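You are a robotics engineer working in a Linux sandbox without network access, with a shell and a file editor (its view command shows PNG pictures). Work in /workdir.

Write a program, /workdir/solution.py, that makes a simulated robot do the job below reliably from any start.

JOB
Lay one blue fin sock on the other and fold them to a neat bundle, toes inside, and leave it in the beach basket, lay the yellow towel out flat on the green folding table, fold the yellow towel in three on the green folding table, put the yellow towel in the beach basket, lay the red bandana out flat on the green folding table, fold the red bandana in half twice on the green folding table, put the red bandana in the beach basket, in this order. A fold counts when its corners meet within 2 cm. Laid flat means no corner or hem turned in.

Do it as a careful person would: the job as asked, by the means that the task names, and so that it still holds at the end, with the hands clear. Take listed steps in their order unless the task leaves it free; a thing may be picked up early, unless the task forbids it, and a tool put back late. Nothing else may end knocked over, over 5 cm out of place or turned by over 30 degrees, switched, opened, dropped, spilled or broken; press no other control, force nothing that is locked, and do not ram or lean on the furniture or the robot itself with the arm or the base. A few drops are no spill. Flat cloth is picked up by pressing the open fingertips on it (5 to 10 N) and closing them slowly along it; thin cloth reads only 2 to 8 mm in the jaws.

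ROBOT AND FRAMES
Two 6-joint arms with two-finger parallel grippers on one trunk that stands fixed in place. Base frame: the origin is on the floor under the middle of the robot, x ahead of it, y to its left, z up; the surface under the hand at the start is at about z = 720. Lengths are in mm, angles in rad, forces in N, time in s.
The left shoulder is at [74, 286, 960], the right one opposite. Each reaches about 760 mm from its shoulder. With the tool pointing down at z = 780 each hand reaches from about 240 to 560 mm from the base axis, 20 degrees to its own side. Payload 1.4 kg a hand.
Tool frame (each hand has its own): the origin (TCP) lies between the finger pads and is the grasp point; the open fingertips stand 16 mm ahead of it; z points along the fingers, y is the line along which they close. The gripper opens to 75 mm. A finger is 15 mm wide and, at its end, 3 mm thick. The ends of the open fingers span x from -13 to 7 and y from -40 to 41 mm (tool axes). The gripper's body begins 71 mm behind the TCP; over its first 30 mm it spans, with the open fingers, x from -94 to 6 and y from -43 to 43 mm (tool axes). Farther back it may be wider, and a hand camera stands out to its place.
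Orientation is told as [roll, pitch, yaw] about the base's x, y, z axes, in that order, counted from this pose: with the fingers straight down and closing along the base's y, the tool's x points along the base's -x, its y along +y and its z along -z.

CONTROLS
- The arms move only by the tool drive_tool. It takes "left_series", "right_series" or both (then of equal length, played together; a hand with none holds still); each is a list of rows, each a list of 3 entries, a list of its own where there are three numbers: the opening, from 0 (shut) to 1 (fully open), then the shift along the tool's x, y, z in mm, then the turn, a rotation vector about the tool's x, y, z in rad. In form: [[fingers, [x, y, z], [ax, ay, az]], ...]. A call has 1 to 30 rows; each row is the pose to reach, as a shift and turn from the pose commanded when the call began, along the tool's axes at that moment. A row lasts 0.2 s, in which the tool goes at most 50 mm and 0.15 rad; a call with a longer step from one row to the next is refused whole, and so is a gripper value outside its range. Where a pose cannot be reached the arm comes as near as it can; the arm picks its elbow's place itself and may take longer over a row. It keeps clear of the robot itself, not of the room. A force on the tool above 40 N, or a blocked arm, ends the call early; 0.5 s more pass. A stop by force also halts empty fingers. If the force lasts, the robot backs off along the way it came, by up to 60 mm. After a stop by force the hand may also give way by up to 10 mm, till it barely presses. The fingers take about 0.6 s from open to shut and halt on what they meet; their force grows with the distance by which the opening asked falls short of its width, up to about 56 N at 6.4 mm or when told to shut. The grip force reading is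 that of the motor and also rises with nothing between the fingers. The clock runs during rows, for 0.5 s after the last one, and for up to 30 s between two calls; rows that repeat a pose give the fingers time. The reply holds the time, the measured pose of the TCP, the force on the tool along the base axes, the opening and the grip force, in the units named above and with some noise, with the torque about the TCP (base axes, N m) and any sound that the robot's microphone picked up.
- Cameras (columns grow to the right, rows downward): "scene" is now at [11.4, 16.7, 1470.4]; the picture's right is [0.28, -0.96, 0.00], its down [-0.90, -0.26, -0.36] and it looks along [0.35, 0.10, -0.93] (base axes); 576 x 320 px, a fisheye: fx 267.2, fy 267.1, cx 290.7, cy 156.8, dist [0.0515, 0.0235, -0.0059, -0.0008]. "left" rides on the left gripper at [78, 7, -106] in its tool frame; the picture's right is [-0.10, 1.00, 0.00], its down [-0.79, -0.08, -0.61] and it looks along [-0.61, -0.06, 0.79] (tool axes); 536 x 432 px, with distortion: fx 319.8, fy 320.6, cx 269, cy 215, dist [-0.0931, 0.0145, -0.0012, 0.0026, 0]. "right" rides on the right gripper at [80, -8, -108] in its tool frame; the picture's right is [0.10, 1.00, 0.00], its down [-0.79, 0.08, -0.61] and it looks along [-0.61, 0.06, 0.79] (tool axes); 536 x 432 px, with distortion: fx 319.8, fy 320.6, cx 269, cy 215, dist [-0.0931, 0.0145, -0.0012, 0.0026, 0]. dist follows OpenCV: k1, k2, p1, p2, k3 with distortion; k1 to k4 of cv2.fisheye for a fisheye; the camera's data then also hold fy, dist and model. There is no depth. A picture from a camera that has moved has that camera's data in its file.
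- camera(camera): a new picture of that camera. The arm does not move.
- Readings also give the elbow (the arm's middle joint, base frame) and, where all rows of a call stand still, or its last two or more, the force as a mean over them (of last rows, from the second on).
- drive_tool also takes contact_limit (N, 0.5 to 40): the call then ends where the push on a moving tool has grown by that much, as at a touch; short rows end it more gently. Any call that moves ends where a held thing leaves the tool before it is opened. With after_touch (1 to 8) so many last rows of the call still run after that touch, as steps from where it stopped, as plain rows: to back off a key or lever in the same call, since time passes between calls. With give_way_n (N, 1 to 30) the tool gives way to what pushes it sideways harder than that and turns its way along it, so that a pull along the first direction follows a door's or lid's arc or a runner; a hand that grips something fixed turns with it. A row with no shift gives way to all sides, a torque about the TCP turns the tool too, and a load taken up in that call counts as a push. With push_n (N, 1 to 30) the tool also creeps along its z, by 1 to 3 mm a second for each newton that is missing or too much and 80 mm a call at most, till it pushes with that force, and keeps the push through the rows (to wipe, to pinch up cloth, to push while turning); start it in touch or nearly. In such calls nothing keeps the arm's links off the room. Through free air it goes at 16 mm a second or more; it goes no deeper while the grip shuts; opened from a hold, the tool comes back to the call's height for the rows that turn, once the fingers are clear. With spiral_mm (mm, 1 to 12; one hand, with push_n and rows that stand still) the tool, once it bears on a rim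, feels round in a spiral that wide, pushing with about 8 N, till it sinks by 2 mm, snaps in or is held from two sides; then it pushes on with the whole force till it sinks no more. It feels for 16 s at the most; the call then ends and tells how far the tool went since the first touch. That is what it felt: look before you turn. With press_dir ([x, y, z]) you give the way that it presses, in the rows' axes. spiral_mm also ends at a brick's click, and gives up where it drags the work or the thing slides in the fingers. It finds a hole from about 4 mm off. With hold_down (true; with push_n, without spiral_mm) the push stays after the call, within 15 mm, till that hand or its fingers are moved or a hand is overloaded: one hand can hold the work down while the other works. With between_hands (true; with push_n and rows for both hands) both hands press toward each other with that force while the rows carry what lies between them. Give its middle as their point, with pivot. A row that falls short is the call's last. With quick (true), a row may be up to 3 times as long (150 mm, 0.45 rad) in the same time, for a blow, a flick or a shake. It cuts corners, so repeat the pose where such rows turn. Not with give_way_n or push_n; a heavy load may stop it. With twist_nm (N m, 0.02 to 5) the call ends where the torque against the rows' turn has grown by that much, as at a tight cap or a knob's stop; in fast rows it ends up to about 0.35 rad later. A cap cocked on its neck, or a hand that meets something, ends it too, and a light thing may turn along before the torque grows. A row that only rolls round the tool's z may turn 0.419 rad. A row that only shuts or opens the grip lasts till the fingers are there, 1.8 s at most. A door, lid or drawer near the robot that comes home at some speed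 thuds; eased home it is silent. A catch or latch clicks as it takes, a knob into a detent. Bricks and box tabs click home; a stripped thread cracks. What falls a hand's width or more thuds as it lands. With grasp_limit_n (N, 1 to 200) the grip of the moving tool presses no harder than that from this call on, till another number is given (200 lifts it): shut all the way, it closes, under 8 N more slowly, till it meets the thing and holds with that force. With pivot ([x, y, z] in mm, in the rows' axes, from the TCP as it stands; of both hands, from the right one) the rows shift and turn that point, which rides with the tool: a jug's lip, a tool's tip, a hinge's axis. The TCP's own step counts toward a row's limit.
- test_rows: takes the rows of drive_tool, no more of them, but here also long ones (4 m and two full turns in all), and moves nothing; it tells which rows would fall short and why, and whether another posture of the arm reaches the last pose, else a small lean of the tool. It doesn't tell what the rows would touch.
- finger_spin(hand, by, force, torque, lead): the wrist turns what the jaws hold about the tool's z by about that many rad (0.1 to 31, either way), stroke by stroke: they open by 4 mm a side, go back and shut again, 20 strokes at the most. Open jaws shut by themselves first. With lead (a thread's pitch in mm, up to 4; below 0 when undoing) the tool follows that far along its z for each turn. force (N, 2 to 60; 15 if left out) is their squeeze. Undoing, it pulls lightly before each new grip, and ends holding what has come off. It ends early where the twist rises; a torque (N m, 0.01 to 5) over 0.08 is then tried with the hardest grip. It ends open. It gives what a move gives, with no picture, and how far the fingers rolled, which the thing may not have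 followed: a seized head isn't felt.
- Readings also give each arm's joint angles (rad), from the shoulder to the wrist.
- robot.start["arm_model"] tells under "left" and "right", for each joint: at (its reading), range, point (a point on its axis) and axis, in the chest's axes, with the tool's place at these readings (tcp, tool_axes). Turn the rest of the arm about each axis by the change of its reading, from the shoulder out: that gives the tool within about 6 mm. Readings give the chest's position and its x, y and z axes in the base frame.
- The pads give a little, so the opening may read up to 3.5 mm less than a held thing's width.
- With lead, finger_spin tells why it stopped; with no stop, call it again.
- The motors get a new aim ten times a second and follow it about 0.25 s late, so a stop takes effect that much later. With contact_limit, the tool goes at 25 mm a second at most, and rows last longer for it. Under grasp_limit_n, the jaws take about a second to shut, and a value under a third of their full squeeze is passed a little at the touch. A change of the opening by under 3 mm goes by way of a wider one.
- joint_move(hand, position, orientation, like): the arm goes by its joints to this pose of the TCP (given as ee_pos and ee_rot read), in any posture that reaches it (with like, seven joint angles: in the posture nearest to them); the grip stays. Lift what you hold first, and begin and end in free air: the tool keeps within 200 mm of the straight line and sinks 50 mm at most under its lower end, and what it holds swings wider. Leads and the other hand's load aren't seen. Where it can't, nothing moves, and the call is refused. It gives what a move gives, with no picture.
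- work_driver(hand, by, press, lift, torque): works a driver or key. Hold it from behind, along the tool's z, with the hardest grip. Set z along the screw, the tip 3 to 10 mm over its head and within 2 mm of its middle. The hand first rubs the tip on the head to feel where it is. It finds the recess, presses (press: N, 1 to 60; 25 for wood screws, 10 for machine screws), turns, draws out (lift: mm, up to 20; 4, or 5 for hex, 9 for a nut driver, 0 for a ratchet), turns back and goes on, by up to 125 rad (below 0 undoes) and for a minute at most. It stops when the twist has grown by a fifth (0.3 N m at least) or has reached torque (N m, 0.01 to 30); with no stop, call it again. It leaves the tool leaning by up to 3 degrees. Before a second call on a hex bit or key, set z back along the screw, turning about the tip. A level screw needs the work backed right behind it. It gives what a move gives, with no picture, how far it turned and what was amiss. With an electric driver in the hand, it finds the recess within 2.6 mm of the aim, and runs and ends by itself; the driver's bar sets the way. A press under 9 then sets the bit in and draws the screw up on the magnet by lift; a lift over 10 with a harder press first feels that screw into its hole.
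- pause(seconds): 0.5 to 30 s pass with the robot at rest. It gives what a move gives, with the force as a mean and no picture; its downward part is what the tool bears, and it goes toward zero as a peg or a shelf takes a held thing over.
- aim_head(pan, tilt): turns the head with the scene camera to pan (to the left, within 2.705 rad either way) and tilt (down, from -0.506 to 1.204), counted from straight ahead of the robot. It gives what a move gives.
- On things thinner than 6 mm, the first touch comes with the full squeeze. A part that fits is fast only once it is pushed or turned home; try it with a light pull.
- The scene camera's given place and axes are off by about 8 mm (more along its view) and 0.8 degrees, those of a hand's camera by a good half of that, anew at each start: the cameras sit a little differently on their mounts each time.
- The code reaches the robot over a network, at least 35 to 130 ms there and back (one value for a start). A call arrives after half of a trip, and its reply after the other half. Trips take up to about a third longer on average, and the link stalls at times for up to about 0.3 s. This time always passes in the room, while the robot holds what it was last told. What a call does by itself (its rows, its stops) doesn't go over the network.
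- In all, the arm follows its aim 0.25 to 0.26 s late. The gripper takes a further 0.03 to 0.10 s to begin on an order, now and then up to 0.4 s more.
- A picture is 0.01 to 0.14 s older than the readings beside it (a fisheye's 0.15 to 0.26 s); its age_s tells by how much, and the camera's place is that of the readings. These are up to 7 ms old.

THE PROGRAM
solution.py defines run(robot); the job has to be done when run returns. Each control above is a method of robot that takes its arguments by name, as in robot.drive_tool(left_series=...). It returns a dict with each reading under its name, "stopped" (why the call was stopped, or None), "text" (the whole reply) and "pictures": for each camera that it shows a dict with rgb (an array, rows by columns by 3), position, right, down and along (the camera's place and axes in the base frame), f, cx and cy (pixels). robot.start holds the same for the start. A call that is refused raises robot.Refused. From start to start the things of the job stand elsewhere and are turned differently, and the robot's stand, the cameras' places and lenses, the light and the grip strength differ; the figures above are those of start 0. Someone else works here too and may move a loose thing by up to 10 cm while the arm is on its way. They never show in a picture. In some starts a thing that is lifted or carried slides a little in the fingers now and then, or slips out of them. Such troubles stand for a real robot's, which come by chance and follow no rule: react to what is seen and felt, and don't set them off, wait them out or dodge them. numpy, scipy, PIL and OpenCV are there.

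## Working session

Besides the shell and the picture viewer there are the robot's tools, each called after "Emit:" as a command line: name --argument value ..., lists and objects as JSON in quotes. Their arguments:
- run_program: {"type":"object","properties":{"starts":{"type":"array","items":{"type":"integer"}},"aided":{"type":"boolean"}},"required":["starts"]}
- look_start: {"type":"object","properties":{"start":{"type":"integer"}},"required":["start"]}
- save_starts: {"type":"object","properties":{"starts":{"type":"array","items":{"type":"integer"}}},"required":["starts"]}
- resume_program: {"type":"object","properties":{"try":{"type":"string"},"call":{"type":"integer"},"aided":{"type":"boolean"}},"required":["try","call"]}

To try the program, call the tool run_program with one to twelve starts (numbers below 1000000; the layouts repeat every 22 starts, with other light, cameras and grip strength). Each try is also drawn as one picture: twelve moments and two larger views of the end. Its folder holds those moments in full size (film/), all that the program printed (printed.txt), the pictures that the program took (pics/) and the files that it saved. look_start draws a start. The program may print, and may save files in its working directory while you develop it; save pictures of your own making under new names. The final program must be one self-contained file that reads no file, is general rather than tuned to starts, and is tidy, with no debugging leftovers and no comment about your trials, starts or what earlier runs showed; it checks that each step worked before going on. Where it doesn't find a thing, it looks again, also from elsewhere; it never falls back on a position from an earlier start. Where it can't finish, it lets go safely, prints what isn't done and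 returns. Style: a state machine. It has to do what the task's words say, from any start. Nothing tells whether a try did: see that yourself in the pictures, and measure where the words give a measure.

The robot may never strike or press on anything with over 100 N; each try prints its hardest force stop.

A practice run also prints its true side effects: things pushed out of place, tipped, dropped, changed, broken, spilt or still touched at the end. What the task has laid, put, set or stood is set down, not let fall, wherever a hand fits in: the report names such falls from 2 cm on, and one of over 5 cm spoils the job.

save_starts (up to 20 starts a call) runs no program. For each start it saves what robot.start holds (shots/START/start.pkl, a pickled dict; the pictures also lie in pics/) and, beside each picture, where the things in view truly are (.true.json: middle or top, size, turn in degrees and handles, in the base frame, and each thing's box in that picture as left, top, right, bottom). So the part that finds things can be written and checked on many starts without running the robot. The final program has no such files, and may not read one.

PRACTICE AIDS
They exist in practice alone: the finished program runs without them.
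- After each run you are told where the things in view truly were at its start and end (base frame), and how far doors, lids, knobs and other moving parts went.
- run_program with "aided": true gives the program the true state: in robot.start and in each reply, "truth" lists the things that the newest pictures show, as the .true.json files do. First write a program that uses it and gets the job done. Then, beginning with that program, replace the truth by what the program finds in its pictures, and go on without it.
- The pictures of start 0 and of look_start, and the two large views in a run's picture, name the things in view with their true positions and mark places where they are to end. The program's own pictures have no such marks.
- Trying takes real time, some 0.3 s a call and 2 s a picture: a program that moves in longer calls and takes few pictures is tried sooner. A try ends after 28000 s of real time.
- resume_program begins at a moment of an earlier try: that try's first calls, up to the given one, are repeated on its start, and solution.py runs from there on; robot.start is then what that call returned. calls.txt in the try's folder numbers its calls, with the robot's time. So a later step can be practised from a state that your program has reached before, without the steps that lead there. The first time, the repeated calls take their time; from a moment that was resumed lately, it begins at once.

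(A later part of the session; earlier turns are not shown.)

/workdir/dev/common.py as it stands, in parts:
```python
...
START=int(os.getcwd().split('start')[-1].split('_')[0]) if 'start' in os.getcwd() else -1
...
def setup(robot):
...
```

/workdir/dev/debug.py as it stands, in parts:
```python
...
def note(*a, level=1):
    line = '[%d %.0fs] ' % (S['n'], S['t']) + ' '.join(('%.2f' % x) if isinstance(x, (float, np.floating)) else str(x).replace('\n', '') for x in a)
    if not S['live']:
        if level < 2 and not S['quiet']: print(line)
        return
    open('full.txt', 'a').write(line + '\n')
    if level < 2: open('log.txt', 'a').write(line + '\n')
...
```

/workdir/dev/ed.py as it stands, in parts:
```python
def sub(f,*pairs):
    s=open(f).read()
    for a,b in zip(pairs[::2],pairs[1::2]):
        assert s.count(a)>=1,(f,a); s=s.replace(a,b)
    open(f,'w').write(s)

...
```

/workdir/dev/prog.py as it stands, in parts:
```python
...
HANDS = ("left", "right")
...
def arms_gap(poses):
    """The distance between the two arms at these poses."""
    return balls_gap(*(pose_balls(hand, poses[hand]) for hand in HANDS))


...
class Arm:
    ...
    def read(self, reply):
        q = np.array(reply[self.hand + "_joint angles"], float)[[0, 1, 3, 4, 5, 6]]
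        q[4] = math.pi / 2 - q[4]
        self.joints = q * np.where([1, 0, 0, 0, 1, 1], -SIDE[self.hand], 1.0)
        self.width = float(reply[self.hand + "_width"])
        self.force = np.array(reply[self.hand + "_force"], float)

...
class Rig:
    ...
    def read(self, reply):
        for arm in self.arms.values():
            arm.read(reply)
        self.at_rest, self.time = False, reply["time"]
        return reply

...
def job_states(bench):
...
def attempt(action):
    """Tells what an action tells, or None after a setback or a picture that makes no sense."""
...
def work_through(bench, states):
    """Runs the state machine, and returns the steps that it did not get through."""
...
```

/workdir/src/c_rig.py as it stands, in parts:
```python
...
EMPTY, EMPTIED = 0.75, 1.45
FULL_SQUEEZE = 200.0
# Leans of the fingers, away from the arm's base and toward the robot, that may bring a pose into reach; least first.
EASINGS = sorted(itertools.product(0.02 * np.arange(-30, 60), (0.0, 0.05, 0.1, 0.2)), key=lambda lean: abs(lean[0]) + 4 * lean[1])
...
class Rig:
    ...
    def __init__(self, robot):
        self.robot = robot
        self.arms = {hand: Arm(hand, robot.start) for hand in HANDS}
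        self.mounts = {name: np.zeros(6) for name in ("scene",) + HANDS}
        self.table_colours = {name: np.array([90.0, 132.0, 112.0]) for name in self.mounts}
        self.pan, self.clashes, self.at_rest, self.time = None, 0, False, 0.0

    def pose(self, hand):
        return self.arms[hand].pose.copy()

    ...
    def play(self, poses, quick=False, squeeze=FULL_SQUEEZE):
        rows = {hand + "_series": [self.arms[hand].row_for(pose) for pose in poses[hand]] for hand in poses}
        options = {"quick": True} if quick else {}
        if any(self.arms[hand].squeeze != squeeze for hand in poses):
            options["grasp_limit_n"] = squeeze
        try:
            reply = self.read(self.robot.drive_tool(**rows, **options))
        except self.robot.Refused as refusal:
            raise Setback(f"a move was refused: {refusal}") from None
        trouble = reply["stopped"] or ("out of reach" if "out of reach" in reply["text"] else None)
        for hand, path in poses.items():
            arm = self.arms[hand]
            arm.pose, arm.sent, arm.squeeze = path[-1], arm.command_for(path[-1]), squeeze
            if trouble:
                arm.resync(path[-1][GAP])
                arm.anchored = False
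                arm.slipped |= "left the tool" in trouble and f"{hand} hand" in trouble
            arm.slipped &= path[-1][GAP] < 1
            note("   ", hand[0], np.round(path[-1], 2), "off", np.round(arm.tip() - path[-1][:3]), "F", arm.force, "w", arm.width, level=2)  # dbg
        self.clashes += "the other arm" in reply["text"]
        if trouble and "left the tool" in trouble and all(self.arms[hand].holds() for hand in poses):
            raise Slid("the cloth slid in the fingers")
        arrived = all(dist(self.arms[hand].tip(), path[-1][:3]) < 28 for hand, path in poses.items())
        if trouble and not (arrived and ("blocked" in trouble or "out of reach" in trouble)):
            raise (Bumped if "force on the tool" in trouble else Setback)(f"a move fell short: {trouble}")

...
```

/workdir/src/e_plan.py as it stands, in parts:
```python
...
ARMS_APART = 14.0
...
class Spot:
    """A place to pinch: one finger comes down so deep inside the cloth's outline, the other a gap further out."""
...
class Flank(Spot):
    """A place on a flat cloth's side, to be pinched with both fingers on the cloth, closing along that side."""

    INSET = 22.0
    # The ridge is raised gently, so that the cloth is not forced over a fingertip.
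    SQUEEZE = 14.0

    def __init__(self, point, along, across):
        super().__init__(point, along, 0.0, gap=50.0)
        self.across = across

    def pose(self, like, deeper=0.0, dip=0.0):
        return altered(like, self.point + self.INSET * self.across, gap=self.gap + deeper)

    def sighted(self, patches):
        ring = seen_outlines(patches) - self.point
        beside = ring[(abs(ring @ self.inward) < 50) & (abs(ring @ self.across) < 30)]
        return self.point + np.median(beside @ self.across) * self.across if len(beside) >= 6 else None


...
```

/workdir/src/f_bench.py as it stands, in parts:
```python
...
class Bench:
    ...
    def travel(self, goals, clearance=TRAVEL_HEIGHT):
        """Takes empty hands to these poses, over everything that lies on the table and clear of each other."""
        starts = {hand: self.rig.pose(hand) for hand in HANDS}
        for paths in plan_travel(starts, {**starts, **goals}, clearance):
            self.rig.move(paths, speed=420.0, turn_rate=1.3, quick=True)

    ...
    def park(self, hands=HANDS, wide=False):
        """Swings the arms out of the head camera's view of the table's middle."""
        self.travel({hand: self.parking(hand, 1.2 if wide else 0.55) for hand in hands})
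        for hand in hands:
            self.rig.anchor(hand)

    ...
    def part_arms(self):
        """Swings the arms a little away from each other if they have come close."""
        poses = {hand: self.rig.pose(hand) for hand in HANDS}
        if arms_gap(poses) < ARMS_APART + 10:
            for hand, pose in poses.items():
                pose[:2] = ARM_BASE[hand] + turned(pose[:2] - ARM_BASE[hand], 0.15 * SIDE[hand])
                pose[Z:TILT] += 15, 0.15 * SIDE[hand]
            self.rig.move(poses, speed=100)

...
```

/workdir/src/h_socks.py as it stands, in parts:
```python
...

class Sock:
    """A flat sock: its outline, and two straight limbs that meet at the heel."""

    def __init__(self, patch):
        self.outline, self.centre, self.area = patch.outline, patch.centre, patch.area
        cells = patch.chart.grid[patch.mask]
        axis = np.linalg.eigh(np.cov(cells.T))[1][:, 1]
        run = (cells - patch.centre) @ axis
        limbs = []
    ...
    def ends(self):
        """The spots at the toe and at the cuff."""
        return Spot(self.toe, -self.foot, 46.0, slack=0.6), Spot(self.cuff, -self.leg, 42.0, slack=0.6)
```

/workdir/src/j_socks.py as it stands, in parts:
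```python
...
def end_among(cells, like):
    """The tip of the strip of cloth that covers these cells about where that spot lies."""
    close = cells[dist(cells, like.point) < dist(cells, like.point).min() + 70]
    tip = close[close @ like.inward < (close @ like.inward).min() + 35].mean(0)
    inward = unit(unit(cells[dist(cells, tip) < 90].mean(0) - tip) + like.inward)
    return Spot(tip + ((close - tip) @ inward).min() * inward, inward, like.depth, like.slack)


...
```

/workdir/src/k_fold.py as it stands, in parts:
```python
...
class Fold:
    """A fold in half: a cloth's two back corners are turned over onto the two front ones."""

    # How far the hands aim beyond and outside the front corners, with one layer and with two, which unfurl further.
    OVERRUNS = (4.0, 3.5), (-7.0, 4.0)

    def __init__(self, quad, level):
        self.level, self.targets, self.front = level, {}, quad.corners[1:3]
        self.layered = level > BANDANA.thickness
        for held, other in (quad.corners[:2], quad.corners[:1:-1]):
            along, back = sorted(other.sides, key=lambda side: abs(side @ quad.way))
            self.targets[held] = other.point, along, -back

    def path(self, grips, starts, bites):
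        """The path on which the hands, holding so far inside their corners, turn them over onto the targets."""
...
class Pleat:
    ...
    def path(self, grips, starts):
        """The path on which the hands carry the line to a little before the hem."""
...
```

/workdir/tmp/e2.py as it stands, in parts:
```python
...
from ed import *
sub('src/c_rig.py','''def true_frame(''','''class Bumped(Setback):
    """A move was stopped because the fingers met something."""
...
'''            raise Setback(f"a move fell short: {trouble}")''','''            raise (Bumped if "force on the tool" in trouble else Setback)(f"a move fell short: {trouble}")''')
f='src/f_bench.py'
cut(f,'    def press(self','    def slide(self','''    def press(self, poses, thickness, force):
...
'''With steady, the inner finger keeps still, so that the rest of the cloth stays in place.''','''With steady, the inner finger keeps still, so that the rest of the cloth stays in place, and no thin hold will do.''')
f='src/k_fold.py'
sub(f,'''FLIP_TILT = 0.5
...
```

```bash
cd /workdir && sed -n 1,30p runs/089_start59/full.txt | cut -c1-200; python3 - <<'E'
from PIL import Image
fs=['010_right','025_scene','047_right','065_right','077_right','085_right']
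ims=[Image.open(f'runs/089_start59/pics/{f}.png').convert('RGB').resize((536,432)) for f in fs]
W=Image.new('RGB',(536*3,864))
for i,m in enumerate(ims): W.paste(m,(536*(i%3),432*(i//3)))
W.save('tmp/a.png')
E
```

```text
[1 2s]     l [290.18 441.13 935.     0.55   0.     0.    50.  ] off [ 0. -1.  1.] F [0.1 0.1 0.1] w 50.10
[1 2s]     r [ 290.18 -441.13  935.     -0.55    0.      0.     50.  ] off [ 0.  0. -0.] F [ 1.9 -0.5  0.4] w 50.00
[2 3s] anchor left True [-0.05 -1.1   0.99]
[3 4s] anchor right True [-0.69  0.35 -0.64]
[6 6s] SOCKS [31192, 30908] 148.32 224.15 [0, 1]
[7 9s]     r [ 580.04 -264.44  780.     -1.69   -0.01    0.04   70.  ] off [-1.  1.  2.] F [-1.3 -1.4  0.3] w 70.20
[9 10s] closer right [ 594.93 -266.23] [ 2.5  -0.23]
[10 12s]     r [ 582.53 -264.66  735.     -1.69   -0.01    0.02   54.  ] off [1. 1. 3.] F [-4.9  0.4  0.1] w 54.10
[11 14s]     r [ 565.34 -267.56  694.77   -1.69    0.02   -0.06   54.  ] off [15.  4. 27.] F [-2.1  0.1  7. ] w 54.10
[11 14s] pinch {'right': (array([ 580., -263.,  721.]), array([-2.1,  0.1,  7. ]), -25)}
[12 16s]     r [ 538.53 -264.34  694.77   -1.69    0.02   -0.06    0.  ] off [24.  3. 26.] F [ 0.7 -0.4  6.6] w 3.70
[12 16s]   width {'right': 3.7}
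[13 17s]     r [ 555.73 -261.44  734.     -1.69    0.     -0.04    0.  ] off [-2.  2. -0.] F [-1.   0.1 -0.1] w 3.70
[13 17s] PINCH sock 0.00 0.04 [(array([ 583., -265.]), np.float64(0.0), np.float64(0.0), 3.7, 3.7, '#2:188')]
[14 21s]     r [576.94 -48.39 734.    -1.4   -0.07   0.23   0.  ] off [-0.  0.  6.] F [1.9 0.7 0.4] w 2.90
[15 22s]     r [589.29 -46.8  737.08  -1.4   -0.07   0.25  24.9 ] off [-0.  1.  3.] F [ 0.2 -0.1  1.1] w 25.40
[16 23s]     r [614.08 -43.61 738.23  -1.4   -0.1    0.35  24.9 ] off [-1.  1.  1.] F [-2.7 -0.7  0.6] w 25.40
[17 25s]     r [589.29 -46.8  782.08  -1.4   -0.08   0.27  75.  ] off [-0. -0. -3.] F [ 3.7  1.5 -1.3] w 75.00
[18 28s]     r [ 290.18 -441.13  935.     -0.55    0.      0.     50.  ] off [1. 0. 0.] F [-0.6  0.7 -0.5] w 49.70
[20 29s] SOCKS [31188, 9524] 0.00 0.00 []
[20 29s] STATE lay one sock on the other DONE
[21 29s] SOCKFOLD 0 31216.00 4192 [372. 152.] T [[-138, 132, 5], [-46, -64, 1], [177, -76, 2], [176, 0, 6], [-71, -147, 9], [-44, -322, 43], [-167, -382, 211], [-203, -372, 189]] top 221
[22 32s]     l [290.92  71.19 780.     0.63   0.     0.    70.  ] off [ 1. -1.  3.] F [-0.2 -0.6 -0.5] w 69.70
[24 33s] closer left [280.92  84.94] [-1.08  4.19]
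[25 34s]     l [289.84  75.38 735.     0.63   0.    -0.11  58.  ] off [ 2. -2.  1.] F [-0.1  0.   0.5] w 57.80
[26 36s]     l [278.99  87.75 712.01   0.63   0.    -0.06  58.  ] off [ 10. -10.  13.] F [ 0.7 -0.6  8.5] w 57.60
[26 36s] pinch {'left': (array([289.,  77., 725.]), array([ 0.7, -0.6,  8.5]), -8)}
[27 37s]     l [290.92  71.33 712.01   0.63   0.    -0.06   0.  ] off [-1. -1. 11.] F [-1.4  2.6  8.5] w 2.70
[27 37s]   width {'left': 2.7}
[28 38s]     l [301.77  58.96 734.     0.63   0.    -0.11   0.  ] off [-3.  4. -5.] F [-0.1 -0.2  0.3] w 2.40
```

View /workdir/tmp/a.png

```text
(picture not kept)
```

```bash
cd /workdir && sed -n 150,520p src/i_spread.py
```

```text
                    self.bench.stroke(hand, [altered(pose, gap=2) for pose in path], altered(rest, gap=40), level)
                    return True
        return False

    def flatten(self, corner, level):
        """Strokes a corner out toward its tip, and tells whether the hands reach it."""
        return self.stroke([corner.point + depth * corner.inward for depth in (-10, 0, 10, 20)], -corner.inward,
                           [corner.point + depth * corner.inward for depth in (210, 235, 185)], level)

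    def check_held(self, hands):
        if not all(self.rig.arms[hand].holds() for hand in hands):
            raise Setback(f"the {self.fabric.name} slipped out of the fingers")

    def hanging_length(self, hands):
        """How far the cloth reaches down from the hands."""
        x, y, z = np.mean([self.rig.arms[hand].tip() for hand in hands], axis=0)
        view = self.rig.look_from_head()
        ys, zs = np.meshgrid(y + np.arange(-260, 260, 4.0), np.arange(z, TABLE_Z, -4.0))
        where = view.pixels(np.stack([np.full_like(ys, x), ys, zs], -1)).astype(np.float32)
        cloth = shrunk(coloured(cv2.remap(view.image, where, None, cv2.INTER_LINEAR), self.fabric.colour), 1)
        parts = pieces(grown(cloth, 4), 300)
        if not parts:
            raise Setback(f"the {self.fabric.name} does not hang from the hands")
        return z - zs[parts[0] & cloth].min() + 4


class SheetHandler(Handler):
    """Lays out the towel or the bandana, and slides it about on the table."""

    def __init__(self, bench, fabric):
        super().__init__(bench, fabric)
        self.released, self.known, self.shunned, self.presented, self.stroked = [], [], [], [], set()
        self.diagonal, self.opened, self.shifted = False, False, False
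        self.slides, self.leeway = 0, 2.0
        self.way = direction(0.0)
        self.chance = np.random.default_rng(0)

    def look(self):
        sheet = Sheet(self.find()[0], self.fabric)
        show(self.fabric.name, sheet.patch.chart, [], [sheet.patch.outline[sheet.hems > 0.5][::4] + 8 * sheet.patch.normals[sheet.hems > 0.5][::4], [c.point for c, f in sheet.corners if f > 0.5]], self.fabric.colour)  # dbg
        return sheet

    def both(self, steps, **pace):
        """Takes both hands through a list of wishes."""
        self.rig.move(clear_path(steps, {hand: self.rig.pose(hand) for hand in HANDS}), **pace)

    def trail(self, grip, worth):
        """Hangs the cloth from one hand and draws it out across the table, so that a corner comes last."""
        rig, hand, middle = self.rig, grip.hand, self.bench.middle
        self.take({hand: grip})
        held = rig.pose(hand)
        rig.move({hand: [altered(held, height=HOVER), poise(hand, [max(held[X], 300), held[Y]], 260, held[YAW]),
                         poise(hand, (480, middle), HANG_HEIGHT)]})
        length = min(self.hanging_length([hand]), math.hypot(*self.fabric.sides) - 15)
        start, end = np.array([500, middle - 210 * SIDE[hand]]), np.array([330, middle + 250 * SIDE[hand]])
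        note("length", length, lowest(self.fabric.colour, rig), level=2)  # dbg
        path = [poise(hand, start + along * unit(end - start), height)
                for along, height in trailing(length, dist(start, end))]
        rig.move({hand: path[:4]}, speed=380, turn_rate=1.6, quick=True)
        rig.move({hand: path[4:]}, speed=170)
        self.bench.release([hand])
        self.remember([(end, worth)], diagonal=False)
        self.known.append((end + length * unit(start - end), 0.7))

    def remember(self, places, diagonal):
        """Notes where the hands let go, what those holds were worth, and whether they were opposite corners."""
        self.released, self.diagonal = [place for place, _ in places], diagonal
        self.known = [(place, 1.7 if diagonal else worth) for place, worth in places]
        self.shunned, self.presented, self.stroked, self.slides = [], [], set(), 0

    def laying_finish(self, left, right):
        """Where two hands hold the cloth up abreast, and by how much they turn for that.

        An open cloth is not taken by its far side if it is too long to be laid outward.
        """
        swing = wrap(math.pi / 2 - heading(left.point - right.point))
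        lengthwise = dist(left.point, right.point) < 0.7 * self.fabric.sides[1]
        if abs(swing) > 1.2 or self.opened and lengthwise and on_far_side(left, right):
            return []
        return [(self.aloft() + [0, SIDE[hand] * dist(left.point, right.point) / 2],
                 swing + wrap(-heading(spot.inward) - swing, math.pi)) for hand, spot in zip(HANDS, (left, right))]

    def aloft(self):
        return np.array([450.0, self.bench.middle])

    def abreast(self, grips, x, height, span):
        """The wishes of two hands that hold the cloth up square to the robot."""
        return {hand: (np.array([x, self.bench.middle + SIDE[hand] * span / 2]), height,
                       grip.pose[YAW] + grip.turn,
                       np.array([max(0.0, height - 40) / 430, -SIDE[hand] * np.clip((340 - span) / 300, 0, 0.5)]))
                for hand, grip in grips.items()}

    def plan_hoist(self, grips):
        left, right = (grips[hand].pose[:2] for hand in HANDS)
        centre, span, swing = (left + right) / 2, dist(left, right), wrap(math.pi / 2 - heading(left - right))
        steps = [{hand: (centre + share * (self.aloft() - centre) + turned(grip.pose[:2] - centre, share * swing) * (1 - 20 / span),
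                         height, grip.pose[YAW] + share * grip.turn, (1 - share) * lean_of(grip.pose))
                  for hand, grip in grips.items()}
                 for share, height in ((0.0, HOVER), (0.12, 150), (0.3, 270), (0.55, 370), (0.8, 460), (1.0, 530))]
        steps[-1] = self.abreast(grips, self.aloft()[0], 530, span - 20)
        hoist = clear_path(steps, {hand: grip.pose for hand, grip in grips.items()})
        clear_path([self.abreast(grips, x, height, span - 20) for x, height in ((670, 450), (460, 220), (self.bench.near + 40, 8))],
                   {hand: hoist[hand][-1] for hand in HANDS})
        return hoist

    def tauten(self, grips):
        """Draws the hands apart till the cloth holds them back, and tells how far apart they then are."""
        rig = self.rig
        span = dist(*(rig.pose(hand)[:2] for hand in HANDS))
        for asked in np.arange(span + 20, 1.06 * math.hypot(*self.fabric.sides), 18):
            self.both([self.abreast(grips, self.aloft()[0], 530, asked)])
            self.check_held(HANDS)
            span = dist(*(arm.tip() for arm in rig.arms.values()))
            if asked - span > 13:
                break
        return span

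    def swing_out(self, grips, span, length, away):
        """Swings the hanging cloth out and draws it back, so that its hem lands trailing; with away, the other way round."""
        def at(x, height, slack=12.0):
            return self.abreast(grips, max(2 * SWING_MIDDLE - x, 266) if away else x, height, span - slack)

        end, high = np.clip(640 - length, self.bench.near + 62, 310), min(length + 40, 540)
        start, *xs = LONG_SWING if length > 440 else SWING
        self.both([at(440, max(0.75 * high, self.rig.pose("left")[Z] - TABLE_Z - 20)), at(start, high)],
                  speed=330, turn_rate=1.0, quick=True)
        marks = zip(xs, [high] * 3 + list(np.linspace(high - 25, max(0.2 * length, length - 270), 4)))
        self.rig.sweep(clear_path([at(*mark) for mark in marks], {hand: self.rig.pose(hand) for hand in HANDS}))
        self.both([at(end + 45, 25, 3.0), at(end, 8.0, 3.0)], speed=160)
        self.check_held(HANDS)

    def spread(self, grips, hoist, worths):
        """Hangs the cloth taut between both hands and lays it out, again if its loose corners do not land free and far off.

        A hem that was taken on the far side is laid down there again, since it would else land turned over.
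        """
        rig, bench = self.rig, self.bench
        self.take(grips)
        rig.move(hoist, turn_rate=0.7)
        span = self.tauten(grips)
        length, tries, stretched = self.hanging_length(HANDS), 1, 0.0
        note("taut", span, [(rig.arms[h].width, nearest(self.fabric.colour, rig.arms[h].tip())) for h in HANDS], "length", length, lowest(self.fabric.colour, rig), "flip", [int(g.spot.inward @ perp(grips["right"].spot.point - grips["left"].spot.point) < 0) for g in grips.values()], [round(rig.pose(h)[YAW], 1) for h in HANDS])  # dbg
        for held, hanging in (self.fabric.sides, self.fabric.sides[::-1]):
            if 0.8 * held < span < 1.04 * held and length > 0.8 * hanging:
                length, tries, stretched = min(length, hanging - 10), 3, hanging - 60
        away = tries > 1 and length < 440 and on_far_side(grips["left"].spot, grips["right"].spot)
        for attempt in range(tries):
            self.swing_out(grips, span, length, away)
            if attempt + 1 < tries:
                chart = bench.overview()
                sheets = [Sheet(patch, self.fabric) for patch in chart.patches(self.fabric.colour, 3000, bench.on_table(chart))]
                note("  lay", stretched, [(round(f, 2), round(c.point[0] - rig.pose("left")[X])) for c, f in sheets[0].corners]); show("held", chart, [], [], self.fabric.colour)  # dbg
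                if any(sheet.landed_free(rig.pose("left")[X], stretched - 15 * attempt) for sheet in sheets):
                    break
        self.remember([(rig.pose(hand)[:2], worths[grip.spot]) for hand, grip in grips.items()],
                      span > 0.92 * math.hypot(*self.fabric.sides))
        across = {hand: perp(direction(rig.pose(hand)[YAW])) for hand in HANDS}
        bench.smooth_out({hand: way * np.sign(way @ [1 if away else -1, SIDE[hand]]) for hand, way in across.items()}, sweep=30)

    def room_from_others(self):
        """How far each cell of the last chart lies from the other sheet."""
        other = self.chart.mask("red" if self.fabric is TOWEL else "yellow") & self.bench.on_table(self.chart)
        return self.chart.depth(~grown(shrunk(other, 4), 4))

    def rated_holds(self, sheet):
        """The sheet's holds, their worth amended by what the last handling showed."""
        room = self.room_from_others()
        holds = [hold for hold in sheet.holds() if self.bench.basket.inside(hold.point) < -45 and self.chart.at(room, hold.point) > 45]
        points = [hold for hold in holds if hold.spot.pointed]
        for place, worth in self.known:
            hold = min(points, key=lambda hold: dist(hold.point, place), default=None)
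            if hold and dist(hold.point, place) < 90:
                hold.worth = max(hold.worth, 0.6 * worth)
        for hold in holds:
            hold.worth *= 0.4**sum(dist(hold.point, place) < 45 for place in self.shunned)
        return holds

    def ranked_pairs(self, sheet, holds):
        pairs = []
        for pair in itertools.combinations(holds, 2):
            again = sum(any(dist(hold.point, place) < 65 for place in self.released) for hold in pair)
            novelty = (0.1, 1.0, 0.1) if self.diagonal else (1.0, 1.0, 0.4)
            kept = all(any(dist(hold.point, place) < 65 for place in self.presented) for hold in pair)
            pairs.append((sheet.promise(*pair) * self.chance.uniform(0.85, 1.15) * novelty[again] * (1 + 0.6 * kept), pair))
        least = 0.04 if self.released else 0.5
        return sorted((pair for pair in pairs if pair[0] > least), key=lambda pair: -pair[0])[:40]

    def plan_spread(self, first, second):
        for grips in itertools.islice(two_hand_grips(first, second, self.laying_finish), 3):
            try:
                return grips, self.plan_hoist(grips)
            except Setback:
                continue
        return None

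    def improve(self, sheet):
        """Picks the cloth up by its most promising holds and lays it out anew, or first turns them to the hands."""
        holds = self.rated_holds(sheet)
        pairs = self.ranked_pairs(sheet, holds)
        options = [(promise, pair, False) for promise, pair in pairs]
        if self.slides < 5 and sheet.openness() > 0.4:
            options += [(0.55 * promise, pair, True) for promise, pair in pairs[:4]]
        for promise, pair, slid in sorted(options, key=lambda option: -option[0]):
            spots = [hold.spot for hold in pair]
            if slid and self.present(sheet.patch, spots):
                return
            plan = None if slid else self.plan_spread(*spots)
            if plan:
                note("pair", promise, pairs[0][0], [round(float(h.worth), 2) for h in pair], [np.r_[g.pose[:2].round(), g.pose[3:5], g.turn] for g in plan[0].values()])  # dbg
                self.shunned += [hold.point for hold in pair]
                self.spread(*plan, {hold.spot: hold.worth for hold in pair})
                return
        for hold in sorted(holds, key=lambda hold: -hold.worth):
            grip = one_hand_grip(hold.spot)
            if grip:
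                note("single", hold.worth, grip.hand, grip.pose[[0, 1, 3, 4]])  # dbg
                self.shunned.append(hold.point)
                self.trail(grip, hold.worth)
                return
        raise Setback(f"the {self.fabric.name} lies out of reach")

    def touch_up(self, quad):
        """Strokes the slackest side out toward one of its ends; tells whether there was an end left to try."""
        side = quad.excess(self.fabric.sides[::-1]).argmin()
        choices = set(itertools.permutations((side, (side + 1) % 4))) - self.stroked
        for choice in sorted(choices, key=lambda choice: -quad.points[choice[0], 0]):
            self.stroked.add(choice)
            end, rest = (quad.corners[i].point + 55 * quad.corners[i].inward for i in choice)
            steps = np.outer((0, 25, 50, 75), unit(end - rest))
            if self.stroke(end - steps, unit(end - rest), rest + steps, self.fabric.thickness):
                return True
        return False

    def draw_out(self):
        """Brings the cloth into the working space."""
        self.improve(self.look())
        return DONE

    def lay_out(self):
        """Touches the cloth up if it only has a wrinkle, else lays it anew, or finds it flat."""
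        sheet = self.look()
        self.opened = sheet.openness() > 0.7
        if sheet.openness() > 0.8:
            quad, (warp, nick) = sheet.quad(), sheet.flaws()
            second, worst = np.sort(-quad.excess(self.fabric.sides[::-1]))[2:]
            if 14 < worst < 45 and second < 22 and nick < self.leeway + 4 and len(self.stroked) < 2 and self.touch_up(quad):
                return AGAIN
            if warp < WARP_LEEWAY and nick <= self.leeway:
                self.way, self.slides = quad.way, 0
                return DONE
            self.leeway += max(0.7, 4 - self.leeway / 2) * (warp < WARP_LEEWAY)
        self.improve(sheet)
        return AGAIN

    def make_room(self, lane):
        """Moves the heap of this cloth a step further out of the working space and off this lane into the basket."""
        bench, heap = self.bench, self.find()[0]
        space, entry = Rect((480.0, bench.middle), 0.0, (800.0, 540.0)), bench.by_basket(lane, -170)

        def clearance(points):
            return np.minimum(-space.inside(points), off_line(points, np.array([entry[0], bench.middle]), entry) - 130)

        if (clearance(heap.cells()) < 0).mean() < 0.04 + 0.2 * self.shifted:
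            return DONE
        places = self.chart.grid[::8, ::8].reshape(-1, 2)
        places = places[places[:, 0] > bench.near + 55]
        free = np.minimum.reduce([self.chart.at(self.room_from_others(), places), bench.table.inside(places), -bench.basket.inside(places)])
        places = places[free > 90]
        room = (np.minimum(clearance(places), 130) + 0.3 * np.minimum(-space.inside(places), 170)
                + 0.2 * free[free > 90] - 0.05 * dist(places, heap.centre))
        reached = {hand: (abs(dist(places, ARM_BASE[hand]) - 410) < 180) & (places @ [1, SIDE[hand] / 4] > 275) for hand in HANDS}
        aim = places[np.argmax(np.where(reached["left"] | reached["right"], room, -math.inf))]
        if dist(aim, heap.centre) < 80:
            return DONE
        inner = self.chart.grid[self.chart.depth(heap.mask) > 20][::23]
        for hand in sorted(HANDS, key=lambda hand: dist(places[reached[hand]], aim).min(initial=math.inf)):
            grips = (one_hand_grip(Bulk(point, (1, 0), math.pi), [hand]) for point in inner[np.argsort(dist(inner, heap.centre))])
            grip = next((grip for grip in grips if grip), None)
            if grip:
                own, room = places[reached[hand]], room[reached[hand]]
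                end = own[dist(own, aim).argmin()]
                self.shift_heap(grip, own[np.argmax(room - 3 * abs(dist(own, end) - 90))], end)
                self.shifted = True
                return AGAIN
        raise Setback(f"the {self.fabric.name} lies out of reach")

    def shift_heap(self, grip, start, end, pad=8.0):
        """Lifts the cloth and lowers it into a heap that reaches from start to end."""
        hand = grip.hand
        note("shift", hand, grip.pose[:2], start, end)  # dbg
        self.take({hand: grip}, pad=pad)
        held = self.rig.pose(hand)
        marks = [(held[:2], 120), (0.7 * held[:2] + 0.3 * start, 400), (start, 480), (start, 260), (end, 110), (end, 35)]
        self.rig.move({hand: [poise(hand, place, height, outward(hand, place) + held[YAW] - outward(hand, held))
                              for place, height in marks]})
        self.bench.release([hand], gap=45)

    # -- sliding

    def present(self, patch, spots):
        """Slides the cloth toward where both hands can take these two spots, if there is such a place."""
        first, second = (spot.point for spot in spots)
        abreast = wrap(math.pi / 2 - heading(first - second), math.pi)
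        for turn in (abreast, abreast - math.copysign(math.pi, abreast)):
            ring, between = (turned(points - patch.centre, turn) for points in (patch.outline, (first + second) / 2))
            nearest_x = np.clip(600 - np.ptp(ring[:, 0]), self.bench.near + 50, 290)
            goal = np.array([nearest_x - ring[:, 0].min(), self.bench.middle - between[1]])
            if ((abs(turn) > 0.2 or dist(goal, patch.centre) > 25)
                    and self.plan_spread(*(spot.carried(patch.centre, goal, turn) for spot in spots))):
                self.slides, self.presented = self.slides + 1, [first, second]
                self.slide(patch, goal, np.clip(turn, -1.6, 1.6))
                return True
        return False

    def course(self, patch, goal, turn):
        """The places and turns of the cloth's centre on its way to the goal, giving the basket a berth."""
        marks, aside = [(patch.centre, 0.0)], unit(self.bench.by_basket(0, 1) - self.bench.basket.centre)
        for done in np.linspace(0, 1, 9)[1:]:
            place = patch.centre + done * (goal - patch.centre)
            overlap = self.bench.basket.inside(place + turned(patch.outline - patch.centre, done * turn)).max()
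            marks.append((place - max(0.0, overlap + 15) * aside, done * turn))
        return marks

    def plan_slide(self, patch, course):
        """The least rumpling with which two hands can press on the cloth and take it along, and their paths, if any."""
        chart, (goal, turn) = patch.chart, course[-1]
        cells, inner = (chart.grid[mask] - patch.centre for mask in (patch.mask, chart.depth(patch.mask) > 40))
        if not len(inner):
            return math.inf, None
        rays = [direction(angle) for angle in np.arange(0, 2 * math.pi, math.pi / 8)]
        arms = np.unique([share * inner[np.argmax(inner @ ray - narrow * abs(inner @ perp(ray)))] // 8 * 8 + 4
                          for ray in rays for share, narrow in ((1.0, 0.0), (1.0, 3.0), (0.7, 3.0))], axis=0)
        options = []
        for hand in HANDS:
            paths = [(arm, [poise(hand, place + turned(arm, angle), self.fabric.thickness / 2, angle - turn / 2)
                            for place, angle in course]) for arm in arms]
            options.append([(arm, path, np.array([pose_balls(hand, pose) for pose in path])) for arm, path in paths
                            if all(map(upright, path))])
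        flow = unit(turned(goal - patch.centre, -turn / 4) + turn * perp(cells[::37]))
        rated = [(rumpling(cells[::37], flow, left[0], right[0]), left, right) for left, right in itertools.product(*options)]
        for rumple, left, right in sorted(rated, key=lambda option: option[0]):
            if balls_gap(left[2], right[2]).min() > ARMS_APART + 8 * self.rig.clashes:
                return rumple, {hand: [altered(pose, gap=55) for pose in option[1]] for hand, option in zip(HANDS, (left, right))}
        return math.inf, None

    def slide(self, patch, goal, turn):
        """Slides the lying cloth under the fingertips toward the goal, as far as it goes smoothly in one stroke."""
        best = (math.inf, None, None)
        for shift, twist, toll in ((1.0, 1.0, 1.0), (1.0, 0.55, 1.15), (0.5, 0.55, 1.25), (0.5, 0.3, 1.6), (1.0, 0.0, 4.0)):
            if best[0] > SMOOTH_SLIDE * toll:
                course = self.course(patch, patch.centre + shift * (goal - patch.centre), OVERTURN * twist * turn)
                rumple, paths = self.plan_slide(patch, course)
                note("  rumple", shift, twist, rumple, level=2)  # dbg
                best = min(best, (toll * max(rumple, SMOOTH_SLIDE), course, paths), key=lambda option: option[0])
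        _, course, paths = best
        if not paths:
            raise Setback(f"the {self.fabric.name} cannot be slid from where it lies")
        goal, turn = course[-1][0], course[-1][1] / OVERTURN
        note("slide", patch.centre, goal, turn, round(best[0]), [np.r_[p[0][:2], p[-1][:2]].round() for p in paths.values()])  # dbg
        self.bench.slide(paths, self.fabric.thickness)
        self.rig.clashes = 0

        def moved(place):
            return goal + turned(place - patch.centre, turn)

        for places in self.released, self.shunned, self.presented:
            places[:] = map(moved, places)
        self.known = [(moved(place), worth) for place, worth in self.known]
        self.way, self.stroked = turned(self.way, turn), set()
```

```bash
cd /workdir && python3 - <<'E'
import glob,re,collections
n=collections.Counter(); bad=[]
for f in sorted(glob.glob('runs/*/log.txt')):
    t=open(f).read()
    for k in ('sock','towel','bandana'):
        n[k]+=sum(l.count('array(') for l in t.splitlines() if 'PINCH '+k in l)
    for l in t.splitlines():
        m=re.search(r' top (\d+)',l)
        if m and int(m[1])>130 and re.search('SOCKFOLD|FLAT|QUAD|READY| IN ',l):
            bad.append((f[5:-8],l[:30],m[1])); break
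print(n); print(*bad,sep='\n')
E
grep -l "is not in view" runs/0[6-8]*/log.txt | head -20
```

```text
Counter({'bandana': 1702, 'towel': 960, 'sock': 205})
('082_start16', '[193 332s] QUAD 0 [ 332. -369.', '226')
('089_start59', '[21 29s] SOCKFOLD 0 31216.00 4', '221')
runs/063_start3/log.txt
runs/070_start13/log.txt
runs/076_start35/log.txt
runs/082_start5/log.txt
runs/089_start59/log.txt
```

```bash
cd /workdir && cat dev/exp22.py dev/plan.txt dev/common.py; cat dev/ed.py
```

```text
PLAN=eval(open('/workdir/dev/plan.txt').read())
def experiment(robot):
    V.update(trials=[],real=2400,do='STB'); V.update(PLAN.get('all',{})); V.update(PLAN.get(START,{})); open('variant.txt','w').write(str(PLAN.get(START,'')))
    b=setup(robot); S=job_states(b); st=[]
    if 'S' in V['do']: st+=S[1:6]
    else:
        for i in range(4):
            try: P=Handler(b,SOCKS).find()
            except Setback: break
            for p in P:
                c=p.chart.grid[p.chart.depth(p.mask)>25]; c=c[c[:,0]<590]; toss(b,c[dist(c,p.centre).argmin()],b.by_basket(*(NOOK if dist(b.by_basket(130,70),ARM_BASE[b.basket_hand])>640 else (130,70))))
            if len(P)==2: break
    if 'T' in V['do']: st+=S[6:12]
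    if 'B' in V['do']:
        if 'T' not in V['do']:
            def away():
                p=Handler(b,TOWEL).find()[0]; h=OTHER[b.basket_hand]; s=SheetHandler(b,TOWEL)
                if abs(p.outline[:,1]-b.middle).min()<285: e=np.array([300,SIDE[h]*min(450,(SIDE[h]*b.table.corners()[:,1]).max()-70)]); s.shift_heap(one_hand_grip(Bulk(p.centre,(1,0),3),[h]),e+[90,0],e)
                return DONE
            st+=[State('away',away,2)]
        st+=S[12:15] if V['do']=='B' else S[12:]
    note('LEFT',work_through(b,st))
    while len(V['do'])==1:
        if V['do']=='T': sp=st[-1].act.__self__; sp.set_down=False; attempt(sp.stow)
        S=job_states(b); st=S[6:12] if V['do']=='T' else S[12:15]; b.rig.at_rest=False; b.rig.rest()
        note('LEFT',work_through(b,st))
    b.park()
{'all':dict(real=1800,do='B',shots=0),53:dict(do='STB'),59:dict(do='STB')}
import debug, traceback, pickle
START=int(os.getcwd().split('start')[-1].split('_')[0]) if 'start' in os.getcwd() else -1
def corners(name): return np.array(debug.truth(name)[0]['own_corners'])
def snap(b,name,pan=0.0):
    c=b.overview(pan); show(name,c,[],[np.array(t['own_corners']) for k in('yellow','red','blue') for t in debug.truth(k) or []]); return c
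def setup(robot):
    b=Bench(Rig(robot)); f=f'/workdir/dev/cache/{START}.pkl'
    if os.path.exists(f):
        b.rig.mounts,E,b.table,b.basket=pickle.load(open(f,'rb')); b.table=Rect(*b.table); b.basket=Rect(*b.basket)
        for h,a in b.rig.arms.items(): a.errors=E[h]; a.resync()
        b.park()
    else:
        b.survey(); b.calibrate(); b.survey()
        pickle.dump((b.rig.mounts,{h:a.errors for h,a in b.rig.arms.items()},*[(r.centre,r.angle,r.size) for r in (b.table,b.basket)]),open(f,'wb'))
    return b
def toss(b,xy,to=None,h=None,z=0):
    to=b.basket.centre-[70,0] if to is None else to
    h=h or ('right' if b.basket.centre[1]<0 else 'left'); p=stance(h,xy,z,gap=60); b.travel({h:altered(p,height=60)}); b.rig.move({h:altered(p,height=z-6)},speed=120); b.rig.play({h:[altered(p,height=z-6,gap=0)]})
    q=stance(h,to,250); b.rig.move({h:[altered(p,height=250,gap=0),q,stance(h,to,60)]},speed=240); b.rig.move({h:altered(b.rig.pose(h),gap=60)})
def run(robot):
    robot=debug.Proxy(robot)
    try: experiment(robot)
    except Exception: note(traceback.format_exc()[-600:].replace('\n',' | ').replace('  ','').replace('^','').replace('~',''))
    note('real',debug.time.time()-debug.S['t0'])
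def letgo(b):
    rig=b.rig
    hs=[h for h in HANDS if rig.pose(h)[GAP]<1]
    if hs:
        if max(rig.pose(h)[2] for h in hs)>760: rig.move({h:poise(h,[np.clip(rig.pose(h)[0]-0.4*(rig.pose(h)[2]-720),260,520),rig.pose(h)[1]],25,rig.pose(h)[3]) for h in hs})
        b.release(hs)
def quad(s):
    return np.array([min((c.point for c,f in s.corners),key=lambda c:dist(c,p)) for p in Rect.around(s.patch.outline).corners()])
def choice(P,i,j,share,twist=-0.5,bite=33.):
    o={0:1,1:0,2:3,3:2} if {i,j} in({0,3},{1,2}) else {0:3,3:0,1:2,2:1}
    return [Spot(P[k],unit(P[k-1]-P[k])+unit(P[(k+1)%4]-P[k]),bite,0.55,True) for k in(i,j)],[P[k]+share*(P[o[k]]-P[k]) for k in (i,j)],twist
def report(sp,tag):
    fab=sp.fabric; s=sp.look(); C=corners(fab.colour); R=Rect.around(s.patch.outline)
    note(tag,'open',debug.truth(fab.colour)[0]['lies_open'],'flat',s.flat(),[round(f,2) for c,f in s.corners],dist(C,np.roll(C,1,0)).round(),R.size.round(),s.patch.area/R.size.prod(),*([C] if s.flat() or 'FOLD' in tag else []))
    return s
def photo(b,xy):
    h='left' if xy[1]>0 else 'right'; b.park([OTHER[h]]); b.travel({h:b.viewpoint(h,np.array(xy[:2]),150)}); b.rig.snapshot(h)
def popq():
    import json
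    L=open('/workdir/dev/queue.txt').read().split('\n'); open('/workdir/dev/queue.txt','w').write('\n'.join(L[1:])); open('variant.txt','w').write(L[0]); return eval('dict('+L[0]+')')
from debug import PICS
V.update(stretch=0,over=0,H=103,slack=8,bump=0.4,t0=0.5,low=7,sweep=35,bite1=(33,45),bite2=(44,56),steady=1,shots=1)
def top(sp,tag):
    s=sp.look(); t=debug.truth(sp.fabric.colour)[0]; C=np.array(t['own_corners']); note(tag,C,t['lies_open'],t['top_z'],Rect.around(s.patch.outline).size)
    ch=Chart(sp.rig.look_from_head(),s.patch.centre-[200,270],s.patch.centre+[200,270],1.0); PICS.append(debug.draw(ch,[],[None,None,C])[...,::-1]); return s
def flush():
    o=[cv2.resize(p,(315,232),interpolation=cv2.INTER_AREA) for p in PICS]; PICS.clear()
    while len(o)%5: o.append(o[0]*0)
    if o: cv2.imwrite('row%03d.png'%debug.S['n'],np.vstack([np.hstack(o[i:i+5]) for i in range(0,len(o),5)])[...,::-1])
def squeeze(rig,s):
    for a in rig.arms.values(): a.shut=s
def sub(f,*pairs):
    s=open(f).read()
    for a,b in zip(pairs[::2],pairs[1::2]):
        assert s.count(a)>=1,(f,a); s=s.replace(a,b)
    open(f,'w').write(s)

def cut(f,a,b,new):
    s=open(f).read(); i=s.index(a); j=s.index(b,i) if b else len(s); open(f,'w').write(s[:i]+new+s[j:])
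```

```bash
cd /workdir && python3 - <<'E'
import sys; sys.path.insert(0,'dev')
from ed import *
sub('src/c_rig.py',"self.pan, self.clashes, self.at_rest, self.time = None, 0, False, 0.0","self.pan, self.at_rest, self.time = None, False, 0.0\n        self.crowded, self.clashes = False, 0",
 '''        self.clashes += "the other arm" in reply["text"]''','''        self.crowded = "the other arm" in reply["text"]\n        self.clashes += self.crowded''')
sub('src/f_bench.py',"if arms_gap(poses) < ARMS_APART + 10:","if self.rig.crowded or arms_gap(poses) < ARMS_APART + 10:")
sub('src/k_fold.py',"(-7.0, 4.0)","(-7.0, 1.0)")
sub('src/c_rig.py',"FULL_SQUEEZE = 200.0\n","# Thick cloth is pinched up gently, so that it is not forced over a fingertip.\nFULL_SQUEEZE, GENTLE_SQUEEZE = 200.0, 14.0\n")
sub('src/e_plan.py',"    # The ridge is raised gently, so that the cloth is not forced over a fingertip.\n    SQUEEZE = 14.0\n","    SQUEEZE = GENTLE_SQUEEZE\n")
sub('src/h_socks.py',"class Sock:",'class SockEnd(Spot):\n    """The tip of a sock\'s toe or cuff."""\n\n    SQUEEZE = GENTLE_SQUEEZE\n\n\nclass Sock:',"return Spot(self.toe, -self.foot, 46.0, slack=0.6), Spot(","return SockEnd(self.toe, -self.foot, 46.0, slack=0.6), SockEnd(")
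sub('src/j_socks.py',"return Spot(tip","return SockEnd(tip")
E
cat > dev/exp23.py <<'E'
def experiment(robot):
    V.update(trials=[],real=400,shots=0)
    b=setup(robot); S=job_states(b)
    if START==57:
        for L,R in (((243.56,138.58,780,-1.6,.1,0,70),(244.93,-105.39,780,1.44,0,0,70)),((243.56,128.58,800,-1.6,.1,0,70),(244.93,-105.39,800,1.44,0,0,70)),((400,108.58,840,-1.6,.0,0,70),(400,-105.39,840,1.6,0,0,70))):
            attempt(lambda:b.travel({'left':np.array(L,float),'right':np.array(R,float)}))
            note('gap',arms_gap({h:b.rig.pose(h) for h in HANDS}),b.rig.crowded)
            for i in range(3):
                attempt(b.let_go); note('let go',b.rig.crowded)
                if attempt(lambda:(b.park(),1)): note('parked'); break
    else: note('LEFT',work_through(b,S[1:4]))
E
python3 dev/build.py dev/exp23.py
```

```text
(no output)
```

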